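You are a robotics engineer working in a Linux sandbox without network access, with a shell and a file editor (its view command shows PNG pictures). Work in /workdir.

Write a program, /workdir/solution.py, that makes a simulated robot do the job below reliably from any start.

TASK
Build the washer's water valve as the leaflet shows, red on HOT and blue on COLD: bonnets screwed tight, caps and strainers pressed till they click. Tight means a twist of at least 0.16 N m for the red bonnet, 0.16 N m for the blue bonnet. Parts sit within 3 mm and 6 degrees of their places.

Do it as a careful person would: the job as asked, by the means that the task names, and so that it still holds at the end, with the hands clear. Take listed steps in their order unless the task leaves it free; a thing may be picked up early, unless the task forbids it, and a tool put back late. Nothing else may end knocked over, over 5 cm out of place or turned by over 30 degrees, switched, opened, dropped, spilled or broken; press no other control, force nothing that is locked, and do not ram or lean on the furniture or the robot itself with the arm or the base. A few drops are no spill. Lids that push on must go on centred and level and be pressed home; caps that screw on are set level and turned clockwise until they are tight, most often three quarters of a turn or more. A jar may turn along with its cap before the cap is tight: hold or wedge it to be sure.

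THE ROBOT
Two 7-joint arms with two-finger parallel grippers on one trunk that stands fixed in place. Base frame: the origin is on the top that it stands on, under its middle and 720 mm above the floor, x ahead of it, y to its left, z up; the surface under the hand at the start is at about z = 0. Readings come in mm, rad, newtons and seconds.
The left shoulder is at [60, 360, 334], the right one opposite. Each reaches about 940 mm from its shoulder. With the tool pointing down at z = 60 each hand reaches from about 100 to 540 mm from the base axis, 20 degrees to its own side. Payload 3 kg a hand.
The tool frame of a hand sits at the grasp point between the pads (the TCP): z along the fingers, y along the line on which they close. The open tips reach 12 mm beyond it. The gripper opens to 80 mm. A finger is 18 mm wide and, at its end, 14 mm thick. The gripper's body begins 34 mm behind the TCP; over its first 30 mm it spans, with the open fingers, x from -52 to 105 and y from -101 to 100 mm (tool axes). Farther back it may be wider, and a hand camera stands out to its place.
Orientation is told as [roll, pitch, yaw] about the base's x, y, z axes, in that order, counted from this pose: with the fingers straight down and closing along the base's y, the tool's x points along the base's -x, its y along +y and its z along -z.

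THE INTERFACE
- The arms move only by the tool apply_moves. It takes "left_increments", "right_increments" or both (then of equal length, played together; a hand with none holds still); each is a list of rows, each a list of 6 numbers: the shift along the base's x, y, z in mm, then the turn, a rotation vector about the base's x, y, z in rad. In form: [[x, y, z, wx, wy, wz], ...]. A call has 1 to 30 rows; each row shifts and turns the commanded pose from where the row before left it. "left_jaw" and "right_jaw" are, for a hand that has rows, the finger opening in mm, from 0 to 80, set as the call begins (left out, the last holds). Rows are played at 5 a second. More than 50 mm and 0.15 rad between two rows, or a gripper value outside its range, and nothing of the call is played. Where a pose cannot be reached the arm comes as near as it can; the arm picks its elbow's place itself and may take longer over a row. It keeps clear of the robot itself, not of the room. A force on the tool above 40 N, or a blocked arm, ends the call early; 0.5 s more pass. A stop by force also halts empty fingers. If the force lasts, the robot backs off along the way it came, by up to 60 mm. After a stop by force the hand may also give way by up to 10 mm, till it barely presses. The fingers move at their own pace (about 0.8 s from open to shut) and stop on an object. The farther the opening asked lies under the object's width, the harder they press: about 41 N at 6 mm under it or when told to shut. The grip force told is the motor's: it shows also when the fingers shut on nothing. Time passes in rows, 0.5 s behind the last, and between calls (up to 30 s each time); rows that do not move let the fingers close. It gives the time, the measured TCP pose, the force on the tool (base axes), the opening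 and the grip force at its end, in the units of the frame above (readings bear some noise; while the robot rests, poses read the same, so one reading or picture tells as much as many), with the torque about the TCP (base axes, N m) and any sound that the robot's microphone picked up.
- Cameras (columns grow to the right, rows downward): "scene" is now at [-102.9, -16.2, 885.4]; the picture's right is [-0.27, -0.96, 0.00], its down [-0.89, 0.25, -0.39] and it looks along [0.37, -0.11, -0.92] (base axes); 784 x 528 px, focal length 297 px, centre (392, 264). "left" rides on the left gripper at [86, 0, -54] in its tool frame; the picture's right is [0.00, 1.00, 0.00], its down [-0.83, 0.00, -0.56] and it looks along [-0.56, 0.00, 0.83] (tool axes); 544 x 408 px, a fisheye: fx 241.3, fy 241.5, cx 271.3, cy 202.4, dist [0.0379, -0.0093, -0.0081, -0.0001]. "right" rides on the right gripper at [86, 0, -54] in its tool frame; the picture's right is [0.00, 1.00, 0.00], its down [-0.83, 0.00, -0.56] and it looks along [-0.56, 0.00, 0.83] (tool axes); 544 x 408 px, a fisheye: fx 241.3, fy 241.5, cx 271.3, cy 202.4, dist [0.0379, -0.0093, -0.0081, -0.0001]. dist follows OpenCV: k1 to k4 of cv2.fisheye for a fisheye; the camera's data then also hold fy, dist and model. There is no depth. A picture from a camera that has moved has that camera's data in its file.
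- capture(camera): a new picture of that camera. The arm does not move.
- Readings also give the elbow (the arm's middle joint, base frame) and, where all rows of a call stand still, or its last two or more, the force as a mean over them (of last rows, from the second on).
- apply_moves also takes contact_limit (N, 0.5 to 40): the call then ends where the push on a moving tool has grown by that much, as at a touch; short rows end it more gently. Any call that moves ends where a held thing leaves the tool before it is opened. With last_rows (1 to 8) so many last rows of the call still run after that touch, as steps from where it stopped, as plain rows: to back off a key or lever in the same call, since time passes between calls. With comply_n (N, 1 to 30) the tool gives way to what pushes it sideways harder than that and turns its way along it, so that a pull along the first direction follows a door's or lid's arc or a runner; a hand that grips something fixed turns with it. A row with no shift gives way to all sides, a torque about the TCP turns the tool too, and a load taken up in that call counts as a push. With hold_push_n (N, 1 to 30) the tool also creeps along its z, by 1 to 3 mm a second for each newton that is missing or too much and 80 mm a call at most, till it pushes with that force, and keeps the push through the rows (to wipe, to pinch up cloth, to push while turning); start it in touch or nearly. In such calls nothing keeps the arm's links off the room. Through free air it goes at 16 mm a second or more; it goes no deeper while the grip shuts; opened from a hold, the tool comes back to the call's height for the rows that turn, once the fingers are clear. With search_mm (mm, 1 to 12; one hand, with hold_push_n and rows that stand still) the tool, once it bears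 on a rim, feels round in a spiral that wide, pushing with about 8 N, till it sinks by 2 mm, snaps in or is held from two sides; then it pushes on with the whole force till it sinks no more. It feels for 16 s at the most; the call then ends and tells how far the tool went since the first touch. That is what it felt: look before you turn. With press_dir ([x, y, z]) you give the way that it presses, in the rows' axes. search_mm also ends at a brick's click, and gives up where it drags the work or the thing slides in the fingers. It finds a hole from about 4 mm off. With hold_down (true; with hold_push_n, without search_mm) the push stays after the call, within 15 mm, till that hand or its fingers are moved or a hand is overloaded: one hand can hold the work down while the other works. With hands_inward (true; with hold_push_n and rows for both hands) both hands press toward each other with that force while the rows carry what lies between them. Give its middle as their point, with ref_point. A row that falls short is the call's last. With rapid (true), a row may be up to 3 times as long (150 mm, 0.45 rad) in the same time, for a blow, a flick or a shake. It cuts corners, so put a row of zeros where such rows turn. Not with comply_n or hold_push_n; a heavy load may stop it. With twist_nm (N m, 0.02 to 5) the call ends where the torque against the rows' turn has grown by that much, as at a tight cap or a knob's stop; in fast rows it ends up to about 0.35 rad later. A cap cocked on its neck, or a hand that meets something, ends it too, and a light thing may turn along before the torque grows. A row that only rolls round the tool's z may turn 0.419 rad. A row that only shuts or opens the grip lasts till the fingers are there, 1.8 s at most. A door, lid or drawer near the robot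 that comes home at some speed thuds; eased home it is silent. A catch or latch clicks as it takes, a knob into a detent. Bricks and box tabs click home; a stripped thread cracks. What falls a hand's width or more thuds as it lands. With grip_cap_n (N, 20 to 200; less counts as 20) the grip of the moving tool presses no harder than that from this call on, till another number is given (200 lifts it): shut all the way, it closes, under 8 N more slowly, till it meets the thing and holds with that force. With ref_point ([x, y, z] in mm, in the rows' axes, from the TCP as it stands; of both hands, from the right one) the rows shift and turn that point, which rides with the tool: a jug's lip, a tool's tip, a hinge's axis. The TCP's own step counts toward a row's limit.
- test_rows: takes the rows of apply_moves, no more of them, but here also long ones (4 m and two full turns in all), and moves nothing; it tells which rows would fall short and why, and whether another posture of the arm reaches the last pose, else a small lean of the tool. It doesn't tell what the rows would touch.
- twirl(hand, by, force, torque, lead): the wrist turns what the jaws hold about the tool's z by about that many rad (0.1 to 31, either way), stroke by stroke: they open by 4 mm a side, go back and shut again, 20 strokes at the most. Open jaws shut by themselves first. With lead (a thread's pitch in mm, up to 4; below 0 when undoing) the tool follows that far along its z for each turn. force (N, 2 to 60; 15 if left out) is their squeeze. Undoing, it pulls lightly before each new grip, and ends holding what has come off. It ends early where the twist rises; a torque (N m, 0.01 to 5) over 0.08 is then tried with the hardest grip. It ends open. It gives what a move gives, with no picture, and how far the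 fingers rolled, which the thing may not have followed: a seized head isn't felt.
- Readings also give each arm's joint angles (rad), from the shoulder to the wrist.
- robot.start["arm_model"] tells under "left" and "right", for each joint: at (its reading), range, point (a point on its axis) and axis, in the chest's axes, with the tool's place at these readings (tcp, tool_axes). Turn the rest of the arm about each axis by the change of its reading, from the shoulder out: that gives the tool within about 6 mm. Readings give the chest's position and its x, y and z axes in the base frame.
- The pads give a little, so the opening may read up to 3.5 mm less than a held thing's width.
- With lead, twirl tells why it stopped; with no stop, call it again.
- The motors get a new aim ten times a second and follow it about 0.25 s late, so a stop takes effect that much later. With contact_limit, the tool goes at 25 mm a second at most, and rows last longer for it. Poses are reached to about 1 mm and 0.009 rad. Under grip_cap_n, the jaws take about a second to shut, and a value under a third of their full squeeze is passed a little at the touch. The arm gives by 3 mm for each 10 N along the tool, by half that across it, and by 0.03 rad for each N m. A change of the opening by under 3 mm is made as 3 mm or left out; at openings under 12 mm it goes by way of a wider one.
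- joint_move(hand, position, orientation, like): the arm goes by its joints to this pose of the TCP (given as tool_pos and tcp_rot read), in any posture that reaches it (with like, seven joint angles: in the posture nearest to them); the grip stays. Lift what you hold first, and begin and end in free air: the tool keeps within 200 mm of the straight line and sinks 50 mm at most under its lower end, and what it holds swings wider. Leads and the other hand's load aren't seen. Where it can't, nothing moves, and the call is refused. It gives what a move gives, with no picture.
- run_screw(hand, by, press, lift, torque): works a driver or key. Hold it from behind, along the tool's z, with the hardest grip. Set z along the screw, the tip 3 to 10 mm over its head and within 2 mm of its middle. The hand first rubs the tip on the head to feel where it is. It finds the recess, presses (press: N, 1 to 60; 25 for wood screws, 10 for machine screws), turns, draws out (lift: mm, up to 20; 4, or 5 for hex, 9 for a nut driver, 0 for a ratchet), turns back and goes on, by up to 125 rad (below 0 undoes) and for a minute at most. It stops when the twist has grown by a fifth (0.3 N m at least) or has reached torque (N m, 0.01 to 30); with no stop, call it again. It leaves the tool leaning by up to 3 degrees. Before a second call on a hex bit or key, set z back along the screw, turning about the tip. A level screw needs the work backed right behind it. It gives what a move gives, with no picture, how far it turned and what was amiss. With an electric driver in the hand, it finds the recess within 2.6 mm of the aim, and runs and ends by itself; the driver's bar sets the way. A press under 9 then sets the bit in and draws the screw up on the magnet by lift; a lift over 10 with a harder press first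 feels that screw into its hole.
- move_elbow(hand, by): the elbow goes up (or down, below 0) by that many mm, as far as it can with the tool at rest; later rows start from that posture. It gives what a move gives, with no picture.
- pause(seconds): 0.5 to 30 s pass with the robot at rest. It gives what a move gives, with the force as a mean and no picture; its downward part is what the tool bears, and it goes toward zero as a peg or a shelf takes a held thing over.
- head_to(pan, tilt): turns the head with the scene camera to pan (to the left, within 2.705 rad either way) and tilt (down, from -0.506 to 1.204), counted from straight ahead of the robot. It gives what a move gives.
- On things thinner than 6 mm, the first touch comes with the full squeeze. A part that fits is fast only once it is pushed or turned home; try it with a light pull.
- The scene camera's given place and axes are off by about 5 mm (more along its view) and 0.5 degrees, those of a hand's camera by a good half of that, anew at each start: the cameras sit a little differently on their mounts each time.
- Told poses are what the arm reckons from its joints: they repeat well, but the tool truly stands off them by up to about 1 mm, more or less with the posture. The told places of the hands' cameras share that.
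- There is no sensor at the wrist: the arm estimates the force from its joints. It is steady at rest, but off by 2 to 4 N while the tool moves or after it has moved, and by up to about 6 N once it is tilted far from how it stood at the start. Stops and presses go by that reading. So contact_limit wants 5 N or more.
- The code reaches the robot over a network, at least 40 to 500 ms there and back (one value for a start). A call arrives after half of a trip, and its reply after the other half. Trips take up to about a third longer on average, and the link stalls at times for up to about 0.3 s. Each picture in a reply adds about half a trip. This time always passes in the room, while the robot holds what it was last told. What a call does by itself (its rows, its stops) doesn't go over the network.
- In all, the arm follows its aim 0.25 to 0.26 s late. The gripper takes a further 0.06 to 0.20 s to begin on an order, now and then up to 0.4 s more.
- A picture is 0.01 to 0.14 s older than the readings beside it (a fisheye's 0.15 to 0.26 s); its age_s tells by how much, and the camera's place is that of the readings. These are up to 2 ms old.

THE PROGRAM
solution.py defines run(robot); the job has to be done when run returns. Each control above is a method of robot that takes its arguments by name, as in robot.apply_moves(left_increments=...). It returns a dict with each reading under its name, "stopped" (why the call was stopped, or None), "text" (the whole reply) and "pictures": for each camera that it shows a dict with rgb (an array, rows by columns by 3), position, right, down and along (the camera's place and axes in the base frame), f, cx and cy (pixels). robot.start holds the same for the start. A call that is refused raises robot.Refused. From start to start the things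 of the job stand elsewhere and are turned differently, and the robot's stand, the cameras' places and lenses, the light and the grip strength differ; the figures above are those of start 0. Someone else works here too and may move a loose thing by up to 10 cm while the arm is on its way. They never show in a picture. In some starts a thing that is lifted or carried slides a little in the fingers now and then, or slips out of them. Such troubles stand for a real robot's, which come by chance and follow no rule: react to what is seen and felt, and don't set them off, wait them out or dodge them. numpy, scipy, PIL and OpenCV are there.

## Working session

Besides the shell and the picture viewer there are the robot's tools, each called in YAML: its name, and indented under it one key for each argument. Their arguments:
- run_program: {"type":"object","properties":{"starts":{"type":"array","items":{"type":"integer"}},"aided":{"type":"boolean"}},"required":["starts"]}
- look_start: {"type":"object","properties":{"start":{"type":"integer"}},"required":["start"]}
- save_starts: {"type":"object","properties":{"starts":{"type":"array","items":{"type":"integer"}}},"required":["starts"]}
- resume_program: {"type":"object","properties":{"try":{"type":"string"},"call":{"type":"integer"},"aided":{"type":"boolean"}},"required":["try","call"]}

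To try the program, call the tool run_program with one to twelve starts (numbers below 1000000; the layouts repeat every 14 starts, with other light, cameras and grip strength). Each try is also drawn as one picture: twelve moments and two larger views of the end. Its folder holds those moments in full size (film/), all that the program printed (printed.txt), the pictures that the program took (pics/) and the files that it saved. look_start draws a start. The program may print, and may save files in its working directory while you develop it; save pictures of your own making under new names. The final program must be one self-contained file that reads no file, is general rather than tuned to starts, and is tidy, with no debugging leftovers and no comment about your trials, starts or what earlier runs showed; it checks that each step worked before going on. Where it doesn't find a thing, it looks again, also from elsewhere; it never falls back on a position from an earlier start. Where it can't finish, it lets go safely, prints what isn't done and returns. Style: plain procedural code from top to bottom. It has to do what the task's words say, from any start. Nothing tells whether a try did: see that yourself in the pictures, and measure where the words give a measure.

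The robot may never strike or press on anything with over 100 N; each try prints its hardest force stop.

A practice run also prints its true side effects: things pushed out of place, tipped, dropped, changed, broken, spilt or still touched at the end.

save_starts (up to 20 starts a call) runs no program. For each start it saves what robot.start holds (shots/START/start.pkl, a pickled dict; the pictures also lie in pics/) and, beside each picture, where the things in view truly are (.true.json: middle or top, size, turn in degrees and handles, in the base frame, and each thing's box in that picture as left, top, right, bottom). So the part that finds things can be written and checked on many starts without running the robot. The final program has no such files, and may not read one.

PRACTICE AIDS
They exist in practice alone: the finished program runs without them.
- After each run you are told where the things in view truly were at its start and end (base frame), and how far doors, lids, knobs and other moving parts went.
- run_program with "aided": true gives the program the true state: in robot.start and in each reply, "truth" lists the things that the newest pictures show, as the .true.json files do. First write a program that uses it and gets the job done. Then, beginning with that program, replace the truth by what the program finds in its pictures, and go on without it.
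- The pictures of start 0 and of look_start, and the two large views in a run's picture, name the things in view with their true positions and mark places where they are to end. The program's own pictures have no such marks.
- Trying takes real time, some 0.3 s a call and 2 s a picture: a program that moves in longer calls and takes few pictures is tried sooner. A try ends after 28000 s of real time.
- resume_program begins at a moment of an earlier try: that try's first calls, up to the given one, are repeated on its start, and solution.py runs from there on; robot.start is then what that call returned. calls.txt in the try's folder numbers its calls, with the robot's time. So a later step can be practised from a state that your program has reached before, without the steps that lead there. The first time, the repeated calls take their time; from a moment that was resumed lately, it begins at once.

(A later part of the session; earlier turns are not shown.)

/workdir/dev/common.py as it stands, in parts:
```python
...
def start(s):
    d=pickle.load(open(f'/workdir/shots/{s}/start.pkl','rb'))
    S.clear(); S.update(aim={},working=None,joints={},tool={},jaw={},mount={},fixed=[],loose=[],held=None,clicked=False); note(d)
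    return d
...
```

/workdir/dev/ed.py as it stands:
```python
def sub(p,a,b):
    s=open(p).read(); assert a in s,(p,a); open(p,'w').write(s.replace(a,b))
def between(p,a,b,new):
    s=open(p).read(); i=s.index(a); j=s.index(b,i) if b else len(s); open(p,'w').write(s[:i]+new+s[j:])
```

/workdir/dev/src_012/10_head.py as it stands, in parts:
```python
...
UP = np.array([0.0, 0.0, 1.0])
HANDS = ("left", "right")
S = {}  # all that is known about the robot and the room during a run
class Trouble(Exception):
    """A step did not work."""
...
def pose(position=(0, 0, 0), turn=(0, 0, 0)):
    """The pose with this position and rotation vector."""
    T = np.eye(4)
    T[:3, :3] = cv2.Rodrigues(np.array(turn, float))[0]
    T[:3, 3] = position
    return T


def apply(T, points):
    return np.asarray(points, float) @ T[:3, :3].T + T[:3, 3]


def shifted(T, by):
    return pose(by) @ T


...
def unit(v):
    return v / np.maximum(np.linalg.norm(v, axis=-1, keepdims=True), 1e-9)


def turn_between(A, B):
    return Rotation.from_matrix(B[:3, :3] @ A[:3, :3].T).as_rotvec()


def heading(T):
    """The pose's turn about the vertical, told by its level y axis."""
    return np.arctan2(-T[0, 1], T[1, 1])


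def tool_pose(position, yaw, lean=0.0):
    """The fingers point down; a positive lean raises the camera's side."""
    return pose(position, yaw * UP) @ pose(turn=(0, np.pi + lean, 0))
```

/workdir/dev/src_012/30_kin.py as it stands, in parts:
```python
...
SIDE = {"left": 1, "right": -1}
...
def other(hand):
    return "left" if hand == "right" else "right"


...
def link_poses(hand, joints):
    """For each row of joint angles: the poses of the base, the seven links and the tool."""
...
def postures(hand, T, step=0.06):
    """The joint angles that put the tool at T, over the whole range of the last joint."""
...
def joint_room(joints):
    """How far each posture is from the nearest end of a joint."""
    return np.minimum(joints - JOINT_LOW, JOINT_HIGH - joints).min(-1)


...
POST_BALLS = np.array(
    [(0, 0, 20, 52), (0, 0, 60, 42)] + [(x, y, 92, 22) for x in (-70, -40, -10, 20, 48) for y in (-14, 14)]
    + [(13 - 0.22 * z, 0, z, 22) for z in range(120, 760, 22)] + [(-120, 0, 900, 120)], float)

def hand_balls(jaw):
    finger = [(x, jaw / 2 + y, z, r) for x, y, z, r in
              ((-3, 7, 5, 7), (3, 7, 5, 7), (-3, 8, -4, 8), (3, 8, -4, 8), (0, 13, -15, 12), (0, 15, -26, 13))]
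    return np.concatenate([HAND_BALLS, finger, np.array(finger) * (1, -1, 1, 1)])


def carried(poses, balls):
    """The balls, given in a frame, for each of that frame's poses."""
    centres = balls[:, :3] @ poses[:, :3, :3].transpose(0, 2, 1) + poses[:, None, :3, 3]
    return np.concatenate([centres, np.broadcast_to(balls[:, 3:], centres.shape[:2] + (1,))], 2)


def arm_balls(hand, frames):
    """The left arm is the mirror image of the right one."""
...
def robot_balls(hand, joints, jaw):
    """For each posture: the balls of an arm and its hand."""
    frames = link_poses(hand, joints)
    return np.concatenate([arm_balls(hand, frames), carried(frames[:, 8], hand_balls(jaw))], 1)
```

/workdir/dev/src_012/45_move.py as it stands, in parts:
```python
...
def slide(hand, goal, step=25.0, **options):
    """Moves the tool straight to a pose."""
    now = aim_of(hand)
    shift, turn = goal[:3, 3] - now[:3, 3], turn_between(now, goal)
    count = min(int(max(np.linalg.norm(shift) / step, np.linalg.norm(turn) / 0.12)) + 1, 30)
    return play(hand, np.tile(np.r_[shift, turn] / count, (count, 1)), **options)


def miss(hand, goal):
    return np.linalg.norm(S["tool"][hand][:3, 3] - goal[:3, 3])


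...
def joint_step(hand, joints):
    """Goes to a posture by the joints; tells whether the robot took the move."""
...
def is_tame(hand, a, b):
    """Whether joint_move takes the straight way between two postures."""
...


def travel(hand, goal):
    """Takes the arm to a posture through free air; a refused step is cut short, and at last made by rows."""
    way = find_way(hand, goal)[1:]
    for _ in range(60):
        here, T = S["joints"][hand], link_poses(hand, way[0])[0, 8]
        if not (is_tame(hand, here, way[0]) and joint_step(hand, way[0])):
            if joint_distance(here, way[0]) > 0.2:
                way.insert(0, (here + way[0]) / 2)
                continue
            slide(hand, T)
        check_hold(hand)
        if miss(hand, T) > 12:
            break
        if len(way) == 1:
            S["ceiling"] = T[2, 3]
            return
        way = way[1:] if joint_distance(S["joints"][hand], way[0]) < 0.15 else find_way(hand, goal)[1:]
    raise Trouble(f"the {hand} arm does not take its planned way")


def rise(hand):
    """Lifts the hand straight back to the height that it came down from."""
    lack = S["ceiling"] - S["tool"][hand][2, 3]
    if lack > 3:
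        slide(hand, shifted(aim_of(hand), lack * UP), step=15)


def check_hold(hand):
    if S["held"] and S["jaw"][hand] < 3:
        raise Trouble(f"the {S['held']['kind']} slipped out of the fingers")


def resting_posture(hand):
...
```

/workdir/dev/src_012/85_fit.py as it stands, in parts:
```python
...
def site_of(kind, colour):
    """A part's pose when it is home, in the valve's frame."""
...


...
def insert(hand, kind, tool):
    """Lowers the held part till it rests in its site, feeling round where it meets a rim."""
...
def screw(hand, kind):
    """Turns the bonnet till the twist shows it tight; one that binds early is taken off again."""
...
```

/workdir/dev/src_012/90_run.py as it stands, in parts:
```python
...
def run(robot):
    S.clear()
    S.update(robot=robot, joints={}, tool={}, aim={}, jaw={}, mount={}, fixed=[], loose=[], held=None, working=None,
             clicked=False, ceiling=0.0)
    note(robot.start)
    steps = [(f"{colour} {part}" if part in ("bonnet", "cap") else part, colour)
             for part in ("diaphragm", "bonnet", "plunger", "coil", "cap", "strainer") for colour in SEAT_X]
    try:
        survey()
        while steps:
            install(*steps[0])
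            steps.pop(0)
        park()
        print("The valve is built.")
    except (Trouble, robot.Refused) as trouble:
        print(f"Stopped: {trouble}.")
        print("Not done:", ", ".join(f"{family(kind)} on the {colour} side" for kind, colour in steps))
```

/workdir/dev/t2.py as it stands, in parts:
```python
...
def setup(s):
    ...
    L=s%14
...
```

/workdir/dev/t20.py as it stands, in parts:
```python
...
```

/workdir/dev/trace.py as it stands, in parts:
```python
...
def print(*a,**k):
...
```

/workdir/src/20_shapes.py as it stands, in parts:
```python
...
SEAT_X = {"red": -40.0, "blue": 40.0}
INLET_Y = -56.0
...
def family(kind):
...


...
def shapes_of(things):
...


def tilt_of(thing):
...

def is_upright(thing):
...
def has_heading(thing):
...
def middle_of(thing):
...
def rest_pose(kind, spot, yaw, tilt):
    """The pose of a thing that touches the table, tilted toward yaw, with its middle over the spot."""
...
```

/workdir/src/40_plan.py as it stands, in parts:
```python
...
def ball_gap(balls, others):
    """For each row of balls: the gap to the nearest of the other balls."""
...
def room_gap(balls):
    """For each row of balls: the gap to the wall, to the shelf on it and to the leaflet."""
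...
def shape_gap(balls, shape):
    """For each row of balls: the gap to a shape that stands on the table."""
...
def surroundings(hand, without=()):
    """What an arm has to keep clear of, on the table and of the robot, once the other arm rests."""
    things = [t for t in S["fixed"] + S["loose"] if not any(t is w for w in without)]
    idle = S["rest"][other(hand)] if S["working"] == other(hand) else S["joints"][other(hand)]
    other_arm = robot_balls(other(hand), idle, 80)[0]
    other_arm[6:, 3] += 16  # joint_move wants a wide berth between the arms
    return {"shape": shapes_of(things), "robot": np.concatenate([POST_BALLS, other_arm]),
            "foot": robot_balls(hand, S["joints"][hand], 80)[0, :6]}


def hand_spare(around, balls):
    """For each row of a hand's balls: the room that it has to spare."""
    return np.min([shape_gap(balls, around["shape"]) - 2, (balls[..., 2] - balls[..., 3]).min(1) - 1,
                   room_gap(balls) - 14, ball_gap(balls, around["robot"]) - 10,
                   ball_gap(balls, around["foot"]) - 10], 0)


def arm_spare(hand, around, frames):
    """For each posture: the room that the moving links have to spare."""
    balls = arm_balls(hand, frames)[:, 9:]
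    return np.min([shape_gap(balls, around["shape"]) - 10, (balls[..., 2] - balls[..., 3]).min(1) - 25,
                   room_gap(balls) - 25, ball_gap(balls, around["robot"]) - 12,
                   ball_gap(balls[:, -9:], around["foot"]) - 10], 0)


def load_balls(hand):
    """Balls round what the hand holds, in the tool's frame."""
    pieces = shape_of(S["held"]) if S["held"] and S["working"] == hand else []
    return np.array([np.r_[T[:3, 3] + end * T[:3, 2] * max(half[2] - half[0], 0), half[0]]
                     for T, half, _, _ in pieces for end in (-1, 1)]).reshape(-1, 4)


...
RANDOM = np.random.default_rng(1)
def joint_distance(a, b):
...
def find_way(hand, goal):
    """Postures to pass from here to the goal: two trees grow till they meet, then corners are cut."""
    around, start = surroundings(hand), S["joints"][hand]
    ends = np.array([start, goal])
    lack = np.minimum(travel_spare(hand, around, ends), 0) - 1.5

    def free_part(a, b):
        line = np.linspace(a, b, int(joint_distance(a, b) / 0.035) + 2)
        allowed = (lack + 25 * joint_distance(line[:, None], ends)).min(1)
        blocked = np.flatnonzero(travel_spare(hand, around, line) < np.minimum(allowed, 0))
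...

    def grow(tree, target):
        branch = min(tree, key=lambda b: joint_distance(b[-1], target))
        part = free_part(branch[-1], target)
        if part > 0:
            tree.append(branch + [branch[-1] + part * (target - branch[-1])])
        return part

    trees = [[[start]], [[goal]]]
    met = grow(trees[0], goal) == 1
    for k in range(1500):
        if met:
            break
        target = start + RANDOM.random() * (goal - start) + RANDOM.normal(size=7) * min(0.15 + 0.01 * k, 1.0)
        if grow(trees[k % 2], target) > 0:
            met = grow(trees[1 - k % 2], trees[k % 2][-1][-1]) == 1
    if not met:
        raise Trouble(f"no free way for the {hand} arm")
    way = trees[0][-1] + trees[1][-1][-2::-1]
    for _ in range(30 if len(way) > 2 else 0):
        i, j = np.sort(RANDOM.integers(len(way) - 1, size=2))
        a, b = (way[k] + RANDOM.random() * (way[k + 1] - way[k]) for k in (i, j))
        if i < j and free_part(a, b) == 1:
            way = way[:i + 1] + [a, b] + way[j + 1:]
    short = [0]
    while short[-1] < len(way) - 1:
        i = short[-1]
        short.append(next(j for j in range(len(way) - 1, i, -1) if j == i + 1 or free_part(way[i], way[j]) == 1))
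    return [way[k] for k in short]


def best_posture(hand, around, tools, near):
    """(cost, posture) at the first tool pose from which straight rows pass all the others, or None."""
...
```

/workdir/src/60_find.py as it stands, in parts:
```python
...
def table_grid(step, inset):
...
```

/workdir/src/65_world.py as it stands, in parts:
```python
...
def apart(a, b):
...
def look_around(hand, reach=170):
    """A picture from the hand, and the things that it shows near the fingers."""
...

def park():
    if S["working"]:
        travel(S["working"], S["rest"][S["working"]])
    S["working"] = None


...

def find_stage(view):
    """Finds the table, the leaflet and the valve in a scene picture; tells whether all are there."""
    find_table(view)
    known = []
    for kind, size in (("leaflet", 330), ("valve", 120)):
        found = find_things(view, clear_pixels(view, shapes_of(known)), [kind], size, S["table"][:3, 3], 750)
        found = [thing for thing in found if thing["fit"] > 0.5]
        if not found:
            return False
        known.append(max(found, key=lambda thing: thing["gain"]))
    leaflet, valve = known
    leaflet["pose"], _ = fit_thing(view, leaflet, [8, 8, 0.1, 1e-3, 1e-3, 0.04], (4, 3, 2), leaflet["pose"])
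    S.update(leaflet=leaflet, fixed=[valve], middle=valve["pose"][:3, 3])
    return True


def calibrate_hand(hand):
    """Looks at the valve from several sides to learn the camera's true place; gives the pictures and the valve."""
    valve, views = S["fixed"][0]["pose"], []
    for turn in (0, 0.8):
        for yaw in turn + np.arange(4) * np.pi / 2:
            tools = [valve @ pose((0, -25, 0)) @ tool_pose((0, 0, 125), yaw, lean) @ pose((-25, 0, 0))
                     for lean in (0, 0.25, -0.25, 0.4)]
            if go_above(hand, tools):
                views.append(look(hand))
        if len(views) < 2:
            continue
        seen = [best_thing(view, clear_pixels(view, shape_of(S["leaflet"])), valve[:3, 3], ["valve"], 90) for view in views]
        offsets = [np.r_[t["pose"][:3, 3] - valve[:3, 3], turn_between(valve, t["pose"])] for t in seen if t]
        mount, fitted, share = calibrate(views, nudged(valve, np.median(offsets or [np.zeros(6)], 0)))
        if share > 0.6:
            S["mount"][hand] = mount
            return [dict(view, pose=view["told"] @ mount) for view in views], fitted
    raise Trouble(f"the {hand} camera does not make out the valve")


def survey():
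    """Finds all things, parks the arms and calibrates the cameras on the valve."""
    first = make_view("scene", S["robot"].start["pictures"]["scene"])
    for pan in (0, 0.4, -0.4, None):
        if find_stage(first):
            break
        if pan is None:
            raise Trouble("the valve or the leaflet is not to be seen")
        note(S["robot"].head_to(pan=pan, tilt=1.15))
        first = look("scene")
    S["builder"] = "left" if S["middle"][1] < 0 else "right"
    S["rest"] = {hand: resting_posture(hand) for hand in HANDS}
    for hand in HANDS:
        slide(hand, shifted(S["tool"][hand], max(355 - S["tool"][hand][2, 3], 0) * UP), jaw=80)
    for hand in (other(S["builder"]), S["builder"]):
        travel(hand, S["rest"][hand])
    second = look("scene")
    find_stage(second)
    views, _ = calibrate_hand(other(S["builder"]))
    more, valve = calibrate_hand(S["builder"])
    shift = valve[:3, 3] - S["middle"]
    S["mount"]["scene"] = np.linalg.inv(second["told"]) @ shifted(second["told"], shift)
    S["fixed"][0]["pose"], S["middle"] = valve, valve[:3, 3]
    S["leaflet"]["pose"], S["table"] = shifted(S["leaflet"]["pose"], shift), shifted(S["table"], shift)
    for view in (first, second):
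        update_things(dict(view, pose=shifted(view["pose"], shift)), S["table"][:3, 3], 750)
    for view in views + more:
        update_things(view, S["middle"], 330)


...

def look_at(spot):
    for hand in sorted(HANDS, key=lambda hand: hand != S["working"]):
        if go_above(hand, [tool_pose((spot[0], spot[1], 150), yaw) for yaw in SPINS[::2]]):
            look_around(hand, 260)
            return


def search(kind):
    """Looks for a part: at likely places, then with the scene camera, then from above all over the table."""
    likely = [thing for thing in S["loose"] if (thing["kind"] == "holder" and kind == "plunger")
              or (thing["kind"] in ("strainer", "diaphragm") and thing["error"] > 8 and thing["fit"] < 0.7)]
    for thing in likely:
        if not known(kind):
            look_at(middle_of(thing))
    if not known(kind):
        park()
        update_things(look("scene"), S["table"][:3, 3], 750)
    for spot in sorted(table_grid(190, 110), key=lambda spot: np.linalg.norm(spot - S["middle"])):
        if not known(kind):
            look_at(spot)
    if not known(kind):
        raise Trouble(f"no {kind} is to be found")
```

```bash
cd /workdir && rm -rf dev/src_013 && cp -r src dev/src_013 && python - <<'E'
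exec(open('dev/ed.py').read())
# ---- guard
sub('src/30_kin.py','''

def hand_balls(jaw):''','''
BASE_BALLS = np.array(  # the room round an arm's base that the robot keeps both hands out of
    [(60, 0, 25, 98), (60, 0, 70, 98), (60, 0, 112, 96), (-20, 0, 30, 98)]
    + [(60, 0, z, 70) for z in (170, 220, 270, 330)], float)


def base_balls(hand):
    return BASE_BALLS + (0, 360 * SIDE[hand], 0, 0)


def hand_balls(jaw):''')
between('src/40_plan.py','    other_arm = robot_balls(','def hand_spare','''    other_arm = robot_balls(other(hand), idle, 80)[0, 4:]
    other_arm[2:, 3] += 20  # the robot wants a wide berth between its arms
    return {"shape": shapes_of(things), "foot": base_balls(hand),
            "robot": np.concatenate([POST_BALLS, base_balls(other(hand)), other_arm])}


''')
between('src/40_plan.py','    balls = arm_balls(hand, frames)[:, 9:]','def load_balls','''    balls = arm_balls(hand, frames)
    shoulder, wrist, balls = balls[:, None, 4:14], balls[:, -9:, None], balls[:, 9:]
    folded = np.linalg.norm((wrist - shoulder)[..., :3], axis=3) - (wrist + shoulder)[..., 3]
    return np.min([shape_gap(balls, around["shape"]) - 10, (balls[..., 2] - balls[..., 3]).min(1) - 25,
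                   room_gap(balls) - 25, ball_gap(balls, around["robot"]) - 12,
                   ball_gap(balls[:, -9:], around["foot"]) - 10, folded.min((1, 2)) - 34], 0)


''')
sub('src/40_plan.py','''    """Postures to pass from here to the goal: two trees grow till they meet, then corners are cut."""''','''    """Postures to pass on the way to the goal, or None: two trees grow till they meet, then corners are cut."""''')
between('src/40_plan.py','    trees = [[[start]], [[goal]]]','    way = trees[0][-1]','''    trees, came = [[[start]], [[goal]]], S["came"][hand][:-1]
    met = grow(trees[0], goal) == 1
    for k in range(1500):
        if met:
            break
        target = start + RANDOM.random() * (goal - start) + RANDOM.normal(size=7) * min(0.15 + 0.01 * k, 1.0)
        if came and k % 2 == 0:  # the way that led into a tight corner also leads out of it
            target = came.pop()
        if grow(trees[k % 2], target) > 0:
            met = grow(trees[1 - k % 2], trees[k % 2][-1][-1]) == 1
    if not met:
        return None
''')
sub('src/40_plan.py','    return [way[k] for k in short]\n','    return [way[k] for k in short[1:]]\n')
between('src/45_move.py','def travel(hand, goal):','def rise(hand)','''def travel(hand, goal):
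    """Takes the arm to a posture through free air, and tells whether it got there.

    A step that the robot refuses is cut short, and at last made by rows."""
    way, passed = find_way(hand, goal), [S["joints"][hand]]
    for _ in range(60):
        if not way:
            break
        here, T = S["joints"][hand], link_poses(hand, way[0])[0, 8]
        if not (is_tame(hand, here, way[0]) and joint_step(hand, way[0])):
            if joint_distance(here, way[0]) > 0.2:
                way.insert(0, (here + way[0]) / 2)
                continue
            slide(hand, T)
        passed.append(S["joints"][hand])
        S["came"][hand], S["ceiling"] = passed, S["tool"][hand][2, 3]
        check_hold(hand)
        if miss(hand, T) > 12 or len(way) == 1:
            return miss(hand, T) <= 12
        way = way[1:] if joint_distance(S["joints"][hand], way[0]) < 0.15 else find_way(hand, goal)
    return False


''')
sub('src/45_move.py','''def check_hold(hand):
    if S["held"] and S["jaw"][hand] < 3:
        raise Trouble(f"the {S['held']['kind']} slipped out of the fingers")
''','''def check_hold(hand):
    if S["held"] and S["working"] == hand and S["jaw"][hand] < 3:
        kind, S["held"] = S["held"]["kind"], None
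        raise Trouble(f"the {kind} slipped out of the fingers")
''')
between('src/65_world.py','def park():','def find_stage','''def go_to_rest(hand):
    if not any(travel(hand, S["rest"][hand]) for _ in range(3)):
        raise Trouble(f"the {hand} arm finds no way to its resting place")


def park():
    if S["working"]:
        go_to_rest(S["working"])
    S["working"] = None


def approach(hand, tool, posture):
    """Goes to the posture above a tool pose, and tells whether it got there; if not, that pose is barred."""
    if S["working"] != hand:
        park()
    S["working"] = hand
    there = travel(hand, posture)
    if not there:
        S["barred"].append((hand, tool))
    return there


def go_above(hands, tools, jaw=80, height=1):
    """Takes one of the empty hands that high above the handiest of some poses; gives that pose, or None."""
    for hand in sorted(hands, key=lambda hand: hand != S["working"]):
        for _ in range(3):
            found = best_approaches(hand, surroundings(hand), tools, jaw, height, near_posture(hand), 1)
            if not found:
                break
            if approach(hand, *found[0][1:]):
                return found[0][1]
    return None


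''')
sub('src/65_world.py','''            if go_above(hand, tools):
''','''            if go_above([hand], tools) is not None:
''')
sub('src/65_world.py','''        travel(hand, S["rest"][hand])
    second''','''        go_to_rest(hand)
    second''')
between('src/65_world.py','def look_at(spot):','def search','''def look_at(spot):
    if go_above(HANDS, [tool_pose((spot[0], spot[1], 150), yaw) for yaw in SPINS[::2]]) is not None:
        look_around(S["working"], 260)


''')
sub('src/90_run.py','clicked=False, ceiling=0.0)','clicked=False, ceiling=0.0, barred=[], came={hand: [] for hand in HANDS})')
E
cat > src/70_choose.py <<'E'
# ---------------------------------------------------------------- choosing grips and places

GRIPS = {  # how high a part is held when it stands and when it lies, and the jaws' opening round it
    "diaphragm": (20.5, 14, 30), "bonnet": (42, 43, 36), "plunger": (53, 47, 30),
    "coil": (32, 22, 54), "cap": (22, 17, 46), "strainer": (28.5, 23, 32)}
SITES = {  # a part's place along y and its height when home; how far above that it hovers, enters, comes to rest
    "diaphragm": (0, 43, 33, 7, 0), "bonnet": (0, 42, 42, 13, 7), "plunger": (0, 61, 57, 41, 9),
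    "coil": (0, 58, 72, 56, 0), "cap": (0, 93, 39, 21, 1.5), "strainer": (INLET_Y, 28, 47, 13, 1.5)}
SPINS = np.radians(np.arange(0, 360, 15))
LEANS = (0, 0.25, -0.25, 0.45, -0.45, 0.65, 0.8)
LIFT = 76.0


def opening(kind):
    return GRIPS[family(kind)][2]


def fitters(kind):
    """The hands that may fit a part; only the builder, the farther arm, has room to screw."""
    return [S["builder"], other(S["builder"])][:1 if family(kind) == "bonnet" else 2]


def tip_depth(lean):
    """How far the fingers' lowest corner lies under the tool's point."""
    return 12 * np.cos(lean) + 9 * abs(np.sin(lean))


def grips_on(thing, leans):
    """The tool poses in which the fingers hold a part across its axis."""
    T, (standing, lying, _) = thing["pose"], GRIPS[family(thing["kind"])]
    if is_upright(thing):
        yaws = SPINS[np.abs(np.sin(SPINS)) > 0.8] if thing["kind"] == "coil" else SPINS
        return [T @ tool_pose((0, 0, standing - 12 + tip_depth(lean)), yaw, lean) for lean in leans for yaw in yaws]
    x, y, z = apply(T, (0, 0, lying))
    return [tool_pose((x, y, max(z, tip_depth(lean) + 2.5)), heading(T) + yaw, lean)
            for lean in leans for yaw in (0, np.pi)]


def pinches_on(thing):
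    """The tool poses in which the fingers pinch the top of a lying bonnet's ring."""
    return [thing["pose"] @ pose((0, 0, 9), lean * UP) @ pose((-22, 0, 0), (0, np.pi / 2, 0)) @ pose(turn=yaw * UP)
            for lean in (0, 0.35, -0.35, 0.6, -0.6) for yaw in (np.pi / 2, -np.pi / 2)]


def is_barred(hand, tool):
    return any(np.linalg.norm((tool - barred)[:3, 3]) < 30 and np.linalg.norm(turn_between(tool, barred)) < 0.3
               for barred_hand, barred in S["barred"] if barred_hand == hand)


def best_approaches(hand, around, tools, jaw, height, near, enough=3):
    """(cost, tool pose, posture that high above it) for some of the poses that the hand can come straight down to."""
    if not tools:
        return []
    balls = carried(np.array(tools), hand_balls(jaw))
    spare = hand_spare(around, balls)
    for z in np.linspace(0, height, 4)[1:]:
        if (spare > 0).any():
            spare[spare > 0] = np.minimum(spare[spare > 0], hand_spare(around, balls[spare > 0] + (0, 0, z, 0)))
    here = link_poses(hand, near)[0, 8]
    turns = np.array([np.linalg.norm(turn_between(here, tool)) for tool in tools])
    leans = np.arccos(np.minimum([-tool[2, 2] for tool in tools], 1))
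    guess = 0.1 * turns + 2 * (leans - leans.min()) + 0.08 * np.maximum(8 - spare, 0)
    found = []
    for k in np.argsort(guess):
        if spare[k] > 0 and len(found) < enough and not is_barred(hand, tools[k]):
            best = best_posture(hand, around, [shifted(tools[k], height * UP), tools[k]], near)
            if best:
                found.append((guess[k] + best[0], tools[k], best[1]))
    return sorted(found, key=lambda f: f[0])


def near_posture(hand):
    return S["joints"][hand] if S["working"] == hand else S["rest"][hand]


def picks(hand, thing, tools, ignore, enough=3):
    return best_approaches(hand, surroundings(hand, ignore), tools, opening(thing["kind"]), LIFT,
                           near_posture(hand), enough)


def ways_home(hand, in_hand, enough):
    """The approaches that bring the part in work home, as the hand holds it."""
    kind, home = S["home"]["kind"], S["home"]["pose"]
    if hand not in fitters(kind) or in_hand[2, 2] > (-0.63 if kind == "plunger" else -0.95):
        return []
    tools = [home @ pose(turn=spin * UP) @ np.linalg.inv(in_hand) for spin in ([0] if kind == "coil" else SPINS)]
    return best_approaches(hand, surroundings(hand), tools, opening(kind), SITES[family(kind)][2],
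                           near_posture(hand), enough)


def can_fit(hand, in_hand):
    key = hand, tuple(in_hand[:3, 1 if S["home"]["kind"] == "coil" else 2:3].round(2).flat)
    if key not in S["can fit"]:
        S["can fit"][key] = bool(ways_home(hand, in_hand, 1))
    return S["can fit"][key]


def fitting_picks(hand, thing, ignore, enough=3):
    """Picks that lead straight home; a plunger, which stands badly on the table, may be held at a slant."""
    for lean in LEANS + (0.88,) if thing["kind"] == "plunger" else [0]:
        tools = [tool for tool in grips_on(thing, [lean]) if can_fit(hand, np.linalg.inv(tool) @ thing["pose"])]
        found = picks(hand, thing, tools, ignore, enough)
        if found:
            return found
    return []


def righted(thing, tool):
    """How nearly upright a grip can set a lying part down: the tilt that is left."""
    lean, tilt = np.arcsin(tool[2, 0]), tilt_of(thing)
    facing = np.cos(heading(tool) - heading(thing["pose"])) > 0
    return max(tilt - (lean + 0.8 if facing else 1.1 - lean), 0.0)


def righting_picks(hand, thing, ignore, enough=3):
    """Picks after which a lying part can be stood up."""
    if is_upright(thing) or thing["kind"] == "plunger":
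        return []
    tools = [tool for tool in grips_on(thing, (0.8, 0.7, -0.5, -0.4)) if righted(thing, tool) < 0.38]
    return picks(hand, thing, tools, ignore, enough)


def can_go_on(hand, thing, ignore):
    return any(fitting_picks(h, thing, ignore, 1) or righting_picks(h, thing, ignore, 1)
               for h in dict.fromkeys([hand, S["builder"]]))


def free_spots(thing):
    """Places on the table with room for a part, the best first."""
    spots = table_grid(32, 65)
    spots = spots[np.linalg.norm(spots - S["middle"], axis=1) < 420]
    balls = np.c_[spots + 15 * UP, np.full(len(spots), 30)][:, None]
    around = surroundings(S["builder"], [thing])
    gap = np.min([shape_gap(balls, around["shape"]), room_gap(balls) - 25, ball_gap(balls, around["robot"]) - 20], 0)
    cost = (np.linalg.norm(spots - S["middle"], axis=1) - 5 * gap
            + 0.3 * np.linalg.norm(spots - thing["pose"][:3, 3], axis=1))
    return [spots[k] for k in np.argsort(cost) if gap[k] > 10]


def best_put(hand, thing, in_hand, tilt, near):
    """(tool pose, posture above it, the part's pose afterwards) to set a part down for its next step, or None."""
    kind, around = thing["kind"], surroundings(hand, [thing])
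    settled = 0.0 if tilt < 0.4 else tilt
    best, least = None, np.inf
    for rank, spot in enumerate(free_spots(thing)[:100]):
        if least < 1.2 + 0.04 * rank:
            break
        after = {"kind": kind, "pose": rest_pose(kind, spot, 0, settled)}
        if not has_heading(after) and not can_go_on(hand, after, [thing]):
            continue
        tools = [rest_pose(kind, spot, yaw, tilt) @ np.linalg.inv(in_hand) for yaw in SPINS]
        for cost, tool, posture in best_approaches(hand, around, tools, opening(kind), LIFT, near, 8 if settled else 4):
            after = {"kind": kind, "pose": rest_pose(kind, spot, heading(tool @ in_hand), settled)}
            if cost + 0.02 * rank < least and can_go_on(hand, after, [thing]):
                best, least = (tool, posture, after["pose"]), cost + 0.02 * rank
    return best


def turn_round(plunger):
    """Swaps the ends of a lying plunger, which are alike."""
    plunger["pose"] = rest_pose("plunger", middle_of(plunger), heading(plunger["pose"]) + np.pi, np.pi / 2)


def next_step(thing):
    """(hand, tool pose, posture above it, tilt at which to set the part down or None to fit it), or None."""
    hands = sorted(HANDS, key=lambda hand: hand != S["builder"])
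    two_ended = thing["kind"] == "plunger" and not is_upright(thing)
    for hand in hands:
        for _ in range(2 if two_ended else 1):
            for _, tool, posture in fitting_picks(hand, thing, [thing]):
                return hand, tool, posture, None
            if two_ended:
                turn_round(thing)
        for _, tool, posture in righting_picks(hand, thing, [thing]):
            if best_put(hand, thing, np.linalg.inv(tool) @ thing["pose"], righted(thing, tool), posture):
                return hand, tool, posture, righted(thing, tool)
    choices = [grips_on(thing, leans) for leans in (LEANS[:3], LEANS[3:])]
    if family(thing["kind"]) == "bonnet" and not is_upright(thing):
        choices.append(pinches_on(thing))
    for tools in choices:
        for hand in hands:
            for _, tool, posture in picks(hand, thing, tools, [thing]):
                if best_put(hand, thing, np.linalg.inv(tool) @ thing["pose"], tilt_of(thing), posture):
                    return hand, tool, posture, tilt_of(thing)
    return None


E
cat > dev/t4.py <<'E'
exec(open('dev/t2.py').read())
STEPS=[(f"{colour} {part}" if part in ("bonnet", "cap") else part, colour) for part in ("diaphragm", "bonnet", "plunger", "coil", "cap", "strainer") for colour in SEAT_X]
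def plan_all(only=None):
    t0=time.time(); out=[]
    for kind,colour in STEPS:
        S['home']=dict(kind=kind,pose=S['fixed'][0]['pose']@site_of(kind,colour)); S['can fit']={}
        c=[t for t in S['loose'] if t['kind']==kind]
        if not c or (only and family(kind) not in only): out.append('?'); S['fixed'].append(S['home']); S['loose']=[x for x in S['loose'] if x not in c[:1]] if False else [x for x in S['loose'] if not(c and x is c[0])]; continue
        t=c[0]; o=kind[:5]+':'
        for n in range(5):
            t1=time.time()
            st=next_step(t)
            if not st: o+=f"!!!!!!!{middle_of(t)[:2].round()} tilt {tilt_of(t):.1f}"; break
            hand,tool,q,tilt=st
            o+=f"{'B' if hand==S['builder'] else 'h'}{np.degrees(np.arcsin(tool[2,0])):.0f}"+('p' if abs(tool[2,1])>.1 else '')
            if tilt is None: break
            tool2,q2,P=best_put(hand,t,np.linalg.inv(tool)@t['pose'],tilt,q)
            o+=f">{np.degrees(np.arcsin(tool2[2,0])):.0f}[{time.time()-t1:.0f}s] "; t['pose']=P
        S['loose']=[x for x in S['loose'] if x is not t]; out.append(o); S['fixed'].append(S['home'])
    return '; '.join(out)+f' {time.time()-t0:.0f}s'
if __name__=='__main__':
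  for s in map(int,sys.argv[1:]):
    setup(s); print(s,plan_all(),flush=True)
E
sed -i 's/held=None,clicked=False)/held=None,clicked=False,barred=[],came={h:[] for h in HANDS})/' dev/common.py
python - <<'E'
exec(open('/workdir/dev/ed.py').read())
between('/workdir/src/85_fit.py','SITES = {','def site_of','')
between('/workdir/src/80_handle.py','def opening(kind)','def forget','')
E
(python dev/t4.py 0 1 2 3 4 5 6 > /tmp/o1 2>&1 & python dev/t4.py 7 8 9 10 11 12 13 > /tmp/o2 2>&1; wait; cat /tmp/o1 /tmp/o2)
```

```text
0 diaph:B-0; diaph:h-0; red b:h-23>63[9s] B-0; blue :B14>14[1s] B-23>63[8s] B-0; plung:B-0; plung:B-0; coil:B-0; coil:B-0; red c:B-0; blue :B-14>-14[5s] B-0; strai:B-0; strai:h-0 26s
1 diaph:B-0; diaph:B-0; red b:h-23>63[14s] B-0; blue :B-19p>-19[3s] B-29>63[16s] B-0; plung:B-0; plung:B14; coil:B-14>-14[2s] B-0; coil:h-0>-0[1s] B-0; red c:B-0; blue :h-0>-0[2s] B-0; strai:B-0; strai:h-0 39s
2 diaph:B-0; diaph:h-0; red b:B40>-46[9s] B-0; blue :B14>14[1s] B-23>63[5s] B-0; plung:B-0; ?; coil:B-14>-14[1s] B-0; coil:B46>46[6s] B-0; red c:h-0>-0[1s] B-0; blue :B14>14[7s] B-0; strai:h-0; strai:B-0 33s
3 diaph:B-0; diaph:B-0; red b:h-23>63[5s] B-0; blue :B26>26[2s] B-23>63[12s] B-0; plung:B-0; plung:B-0; coil:B-0; coil:h-0>-0[4s] B-0; red c:B-0; blue :h-0>-0[19s] B-0; strai:!!!!!!![ 141. -265.] tilt 0.0; strai:B-0 44s
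4 diaph:B46>46[1s] B-0; diaph:h-0; red b:h40>-46[6s] B-0; blue :B-0>-0[11s] B-23>63[6s] B-0; plung:B-0; plung:B14; coil:B-0; coil:B-0; red c:B-0; blue :h-0>-0[2s] B-0; strai:!!!!!!![ 179. -316.] tilt 0.0; strai:B-14>-14[3s] B-0 32s
5 diaph:B-0; diaph:h-0; red b:h-23>63[6s] B-0; blue :B-0>-0[14s] B-23>63[8s] B-0; plung:B-0; plung:B-0; coil:B-0; coil:B-0; red c:B-0; blue :B-0; strai:B46>46[3s] B-0; strai:h-0 33s
6 diaph:B-0; diaph:B-0; red b:!!!!!!![ 73. 218.] tilt 1.9; blue :h-23>63[8s] B-0; plung:B-0; plung:B14; coil:h-0>-0[1s] B-0; coil:B-0; red c:h-0>-0[8s] B-0; blue :B-0; strai:B14>14[1s] B-0; strai:B-26>-26[8s] B-0 28s
7 diaph:B-0; diaph:h-0; red b:h-23>63[2s] B-0; blue :B-23>63[10s] B-0; plung:B14; plung:B26; coil:B-0; coil:B-0; red c:B-14>-14[1s] B-0; blue :B-0; strai:B-0; strai:B-0 16s
8 diaph:B-0; diaph:B-0; red b:h-23>63[6s] B-0; blue :B37>37[5s] B-23>63[9s] B-0; plung:B-0; plung:B-0; coil:B-0; coil:B-14>-14[3s] B-0; red c:B-0; blue :B-0; strai:B-26>-26[8s] B-0; strai:h-0 32s
9 diaph:h-0; diaph:h-0; red b:B-23>63[10s] B-0; blue :h-23>63[6s] B-0; plung:B-0; plung:B-0; coil:B-14>-14[1s] B-0; coil:B-0; red c:B-0; blue :B-0; strai:h-0; strai:B-14>-14[3s] B-0 23s
10 diaph:B-0; diaph:h-0; red b:B-23>63[11s] B-0; blue :B-0>-0[1s] B40>-46[9s] B-0; plung:B-0; plung:B14; coil:B-0; coil:h-0>-0[1s] B-0; red c:!!!!!!![ 190. -327.] tilt 0.0; blue :B-0; strai:B-0; strai:B-0 25s
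11 diaph:B-0; diaph:B-0; red b:h-23>63[3s] B-0; blue :h14>14[11s] B40>-46[12s] B-0; plung:B-0; plung:B-0; coil:B-0; coil:!!!!!!![  89. -240.] tilt 0.0; red c:B-0; ?; strai:B46>46[1s] B-0; strai:h-0 30s
12 diaph:B-0; diaph:h-0; red b:h46>-46[12s] B-0; blue :B40>-46[14s] B-0; plung:B14; plung:B-14; coil:B-0; coil:B-14>-14[1s] B-0; red c:B-0; blue :B-14>-14[1s] B-0; strai:B-0; strai:B-0 31s
13 diaph:B-0; diaph:B-0; red b:B-23>63[7s] B-0; blue :B-23>63[22s] B-0; plung:B14; plung:B14; coil:B-26>-26[1s] B-0; coil:B-0; red c:B-0; blue :B-0; strai:B46>46[1s] B-0; strai:h-0 34s
```

```bash
cd /workdir && cat > dev/t28.py <<'E'
exec(open('dev/t2.py').read())
for s,kind,p in ((3,'strainer',(141,-265)),(4,'strainer',(179,-316)),(6,'red bonnet',(73,218)),(10,'red cap',(190,-327)),(11,'coil',(89,-240))):
    setup(s); t=min([t for t in S['loose'] if t['kind']==kind],key=lambda t:np.linalg.norm(middle_of(t)[:2]-p))
    print(s,kind,middle_of(t),np.degrees(heading(t['pose'])),'rest',S['rest'][other(S['builder'])], [(x['kind'],middle_of(x)[:2].round().tolist()) for x in S['loose'] if x is not t and apart(x,t)<130])
    tools=grips_on(t,(0,.25,-.25,.45,-.45,-.6,.65,.8,.95))+(pinches_on(t) if 'bonnet' in kind else [])
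    for hand in HANDS:
        ar=surroundings(hand,[t]); R=[]
        for k,tool in enumerate(tools):
            b=np.concatenate([carried(tool[None],hand_balls(opening(kind)))+(0,0,z,0) for z in (0,25,50,76)])
            hs=[shape_gap(b,ar['shape']).min()-2,(b[...,2]-b[...,3]).min()-1,ball_gap(b,ar['robot']).min()-10,ball_gap(b,ar['foot']).min()-10]
            if min(hs)<-14: continue
            best=-99
            a=[]
            for z in (0,76):
                q=postures(hand,shifted(tool,z*UP)); q=q[joint_room(q)>.1]
                a.append(arm_spare(hand,ar,link_poses(hand,q)).max() if len(q) else -99)
            R.append((min(hs+a),k,np.degrees(heading(tool)),np.arcsin(tool[2,0]),hs,a))
        for r in sorted(R,key=lambda r:-r[0])[:3]: print('   ',hand,f'{r[0]:.0f} #{r[1]} yaw {r[2]:.0f} lean {r[3]:.2f}',np.round(r[4]),np.round(r[5]))
E
python dev/t28.py
```

```text
3 strainer [ 141. -265.   14.] 69.0 rest [-1.7  -0.3   0.    2.6   0.    0.84 -0.8 ] [('red cap', [155.0, -138.0])]
    left 1 #131 yaw -126 lean -0.60 [  2.  10.   1. 409.] [30. 30.]
    left 1 #215 yaw 54 lean 0.95 [  4.  13.   1. 392.] [14. 30.]
    left -1 #192 yaw 69 lean 0.95 [  6.  13.  -1. 399.] [23. 30.]
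    right 1 #215 yaw 54 lean 0.95 [  4.  13. 107.   1.] [14. 30.]
    right -1 #192 yaw 69 lean 0.95 [  6.  13. 107.  -1.] [23. 30.]
    right -7 #193 yaw 84 lean 0.95 [ -2.  13. 118.  -7.] [24. 30.]
4 strainer [ 179. -316.   14.] 141.0 rest [-1.7  -0.3   0.    2.6   0.    0.84 -0.8 ] [('strainer', [230.0, -369.0])]
    left 3 #208 yaw 21 lean 0.95 [  6.  13.   3. 464.] [ 8. 30.]
    left 2 #209 yaw 36 lean 0.95 [  7.  13.   2. 452.] [ 9. 30.]
    left -2 #123 yaw -174 lean -0.60 [ -2.  10.   2. 478.] [30. 30.]
    right 3 #208 yaw 21 lean 0.95 [  6.  13. 199.   3.] [ 8. 30.]
    right 2 #209 yaw 36 lean 0.95 [  7.  13. 185.   2.] [ 9. 30.]
    right -3 #206 yaw -9 lean 0.95 [ -1.  13. 235.  -3.] [23. 30.]
6 red bonnet [ 73. 218.  16.] 76.0 rest [-1.7  -0.3   0.    2.6   0.    0.84 -0.8 ] []
    left -14 #15 yaw -104 lean 0.80 [ 38.   4.  87. -14.] [ 4. 15.]
    left -21 #17 yaw -104 lean 0.95 [36. -1. 85.  3.] [-21.  -7.]
    left -99 #8 yaw 76 lean -0.45 [29.  3. 47. -7.] [ 16. -99.]
    right -4 #10 yaw 76 lean -0.60 [ 26.  -4.   3. 349.] [30. 30.]
    right -7 #8 yaw 76 lean -0.45 [ 29.   3.  -7. 351.] [30. 30.]
    right -14 #15 yaw -104 lean 0.80 [ 38.   4. -14. 384.] [ 4. 15.]
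10 red cap [ 190. -327.   13.] 61.0 rest [-1.7  -0.3   0.    2.6   0.    0.84 -0.8 ] [('diaphragm', [293.0, -398.0]), ('strainer', [161.0, -222.0])]
    left 3 #127 yaw 166 lean -0.60 [ 11.   4.   3. 506.] [20. 12.]
    left 2 #214 yaw 31 lean 0.95 [  3.   7.   7. 468.] [ 2. 30.]
    left 1 #128 yaw -179 lean -0.60 [  1.   4.   9. 494.] [30. 30.]
    right 2 #214 yaw 31 lean 0.95 [  3.   7. 206.   7.] [ 2. 30.]
    right 1 #215 yaw 46 lean 0.95 [  3.   7. 190.   1.] [ 3. 30.]
    right -1 #212 yaw 1 lean 0.95 [ -1.   7. 236.   8.] [16. 30.]
11 coil [  89.24 -240.38   17.  ] 11.0 rest [-1.7  -0.3   0.    2.6   0.    0.84 -0.8 ] []
    left 0 #80 yaw 71 lean 0.95 [ 20.  17.   0. 376.] [30. 30.]
    left -1 #55 yaw -109 lean -0.60 [ 32.  14.  -1. 366.] [30. 30.]
    left -2 #56 yaw -94 lean -0.60 [ 28.  14.  -2. 358.] [30. 30.]
    right 0 #80 yaw 71 lean 0.95 [20. 17. 78.  0.] [30. 30.]
    right -0 #81 yaw 86 lean 0.95 [21. 17. 90. -0.] [16. 30.]
    right -7 #82 yaw 101 lean 0.95 [ 38.  17. 100.  -7.] [ 4. 20.]
```

```bash
cd /workdir && python dev/t20.py | grep foot; cat dev/e6.py
```

```text
(np.False_, 'foot', 'arm7') 2 [6. 6. 7. 8. 9.]
(np.False_, 'foot', 'body') 12 [ 1.  7.  9. 11. 14.]
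(np.False_, 'foot', 'box') 20 [ 0.  6.  8. 10. 15.]
(np.False_, 'foot', 'cam') 20 [-3. -0.  3.  5. 43.]
(np.False_, 'foot', 'finger') 3 [ 6.  7. 10. 10. 11.]
(np.False_, 'foot', 'palm') 44 [ 3.  4.  6. 11. 14.]
(np.True_, 'foot', 'body') 7 [2. 4. 5. 6. 8.]
(np.True_, 'foot', 'cam') 13 [-45.  -1.   2.   5.  19.]
(np.True_, 'foot', 'finger') 3 [12. 12. 12. 13. 13.]
(np.True_, 'foot', 'palm') 14 [-3.  1.  6.  7.  9.]

import time,re,pickle
class Stop(Exception): pass
def calibrate_hand(hand): raise Stop
def run(robot):
    S.update(robot=robot, joints={}, tool={}, aim={}, jaw={}, mount={}, fixed=[], loose=[], held=None, working=None, clicked=False, ceiling=0.0)
    note(robot.start)
    try: survey()
    except Stop: pass
    rng=np.random.default_rng(int(1000*robot.start['pictures']['scene']['position'][2])); out=[]
    side=np.sign(S['middle'][1])
    for h,count in ((S['builder'],170),(other(S['builder']),110)):
      for jaw in (80,34):
        go_above(h,[tool_pose((300,side*(100 if h==S['builder'] else 150),220),y) for y in ((0,) if jaw==80 else (np.pi/2,-np.pi/2))]); set_jaw(h,jaw)
        T0=S['tool'][h].copy(); q0=S['joints'][h].copy()
        for k in range(count//2):
            c=np.array([(60,360*side),(0,0)][int(rng.random()<.35)],float)
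            a=rng.uniform(-1.9,1.9) if c[1]==0 else -side*rng.uniform(-.7,2.0)
            d=np.array([np.cos(a),np.sin(a),0]); z=rng.choice([18,30,60,100,140])
            lean=rng.choice([0,0,0,.25,-.25,.45,-.45,.75]); j7=rng.uniform(-3.2,1.6)
            Q=tool_pose(np.r_[c,z]+d*290,0,lean)
            dy=-(j7-q0[6])*SIDE[h]*rng.choice([1,-1])
            dy=np.clip(dy,-2.9,2.9); Q=tool_pose(Q[:3,3],heading(T0)+dy,lean)
            rows=[[0,0,0,0,0,dy],np.r_[Q[:3,3]+(220-z)*UP-T0[:3,3],0,0,0].tolist(),np.r_[0,0,z-220,lean*Q[:3,1]].tolist()]+[np.r_[-20*d,0,0,0].tolist()]*11
            rows=[[float(x) for x in r] for r in rows]
            try: r=robot.test_rows(**{h+'_increments':rows})
            except robot.Refused as e: print(e); continue
            out.append(dict(h=h,q0=q0,T0=T0,Q=Q,d=d,rows=rows,jaw=jaw,text=r['text'],o=S['joints'][other(h)].copy(),c=c))
        set_jaw(h,80)
    pickle.dump(out,open('guard.pkl','wb'))
```

```bash
cd /workdir && python - <<'E'
exec(open('dev/ed.py').read())
f='src/70_choose.py'
sub(f,'''def opening(kind):
    return GRIPS[family(kind)][2]
''','''def opening(kind, in_hand):
    """How wide the jaws open round a part that lies so in the tool's frame."""
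    across_ring = family(kind) == "bonnet" and np.linalg.inv(in_hand)[2, 3] < 20 and abs(in_hand[1, 2]) < 0.5
    return 62 if across_ring else GRIPS[family(kind)][2]
''')
sub(f,'''def grips_on(thing, leans):
    """The tool poses in which the fingers hold a part across its axis."""''','''def grips_on(thing, leans, along=None):
    """The tool poses in which the fingers hold a part across its axis."""''')
sub(f,'apply(T, (0, 0, lying))','apply(T, (0, 0, along or lying))')
sub(f,'''def is_barred(''','''def reaching_grips_on(thing):
    """Grips at the steepest slants and with the fingers' very ends, for a part in a tight corner."""
    return [shifted(tool, up * UP - 5 * unit(tool[:3, 2] * (1, 1, 0)))
            for tool in grips_on(thing, (-0.45, -0.6, 0.8, 0.95)) for up in (0, 3)]


def is_barred(''')
sub(f,'''    if not tools:
        return []
    balls''','''    balls''')
sub(f,'''    return best_approaches(hand, surroundings(hand, ignore), tools, opening(thing["kind"]), LIFT,
                           near_posture(hand), enough)
''','''    if not tools:
        return []
    jaw = opening(thing["kind"], np.linalg.inv(tools[0]) @ thing["pose"])
    return best_approaches(hand, surroundings(hand, ignore), tools, jaw, LIFT, near_posture(hand), enough)
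''')
sub(f,'tools, opening(kind), SITES','tools, opening(kind, in_hand), SITES')
sub(f,'''    kind, around = thing["kind"], surroundings(hand, [thing])
''','''    kind, around, jaw = thing["kind"], surroundings(hand, [thing]), opening(thing["kind"], in_hand)
''')
sub(f,'tools, opening(kind), LIFT, near, 8','tools, jaw, LIFT, near, 8')
sub(f,'''        choices.append(pinches_on(thing))
    for tools in choices:''','''        choices += [pinches_on(thing), grips_on(thing, LEANS, 9)]
    for tools in choices + [reaching_grips_on(thing)]:''')
E
(python dev/t4.py 3 4 6 > /tmp/o1 2>&1 & python dev/t4.py 10 11 > /tmp/o2 2>&1; wait; cat /tmp/o1 /tmp/o2)
```

```text
3 diaph:B-0; diaph:B-0; red b:h-23>63[5s] B-0; blue :B26>26[2s] B-23>63[11s] B-0; plung:B-0; plung:B-0; coil:B-0; coil:h-0>-0[3s] B-0; red c:B-0; blue :h-0>-0[16s] B-0; strai:B-34>-34[4s] B-0; strai:B-0 43s
4 diaph:B46>46[1s] B-0; diaph:h-0; red b:h40>-46[4s] B-0; blue :B-0>-0[6s] B-23>63[7s] B-0; plung:B-0; plung:B14; coil:B-0; coil:B-0; red c:B-0; blue :h-0>-0[2s] B-0; strai:B-34>-34[1s] B-0; strai:B-14>-14[3s] B-0 25s
6 diaph:B-0; diaph:B-0; red b:B-14>-14[1s] B-23>63[6s] B-0; blue :h-23>63[8s] B-0; plung:B-0; plung:B14; coil:h-0>-0[1s] B-0; coil:B-0; red c:h-0>-0[9s] B-0; blue :B-0; strai:B14>14[2s] B-0; strai:B-26>-26[9s] B-0 37s
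10 diaph:B-0; diaph:h-0; red b:B-23>63[8s] B-0; blue :B-0>-0[1s] B40>-46[6s] B-0; plung:B-0; plung:B14; coil:B-0; coil:h-0>-0[1s] B-0; red c:B-26>-26[2s] B-0; blue :B-0; strai:B-0; strai:B-0 20s
11 diaph:B-0; diaph:B-0; red b:h-23>63[3s] B-0; blue :h14>14[8s] B40>-46[9s] B-0; plung:B-0; plung:B-0; coil:B-0; coil:B-34>-34[4s] B-0; red c:B-0; ?; strai:B46>46[1s] B-0; strai:h-0 27s
```

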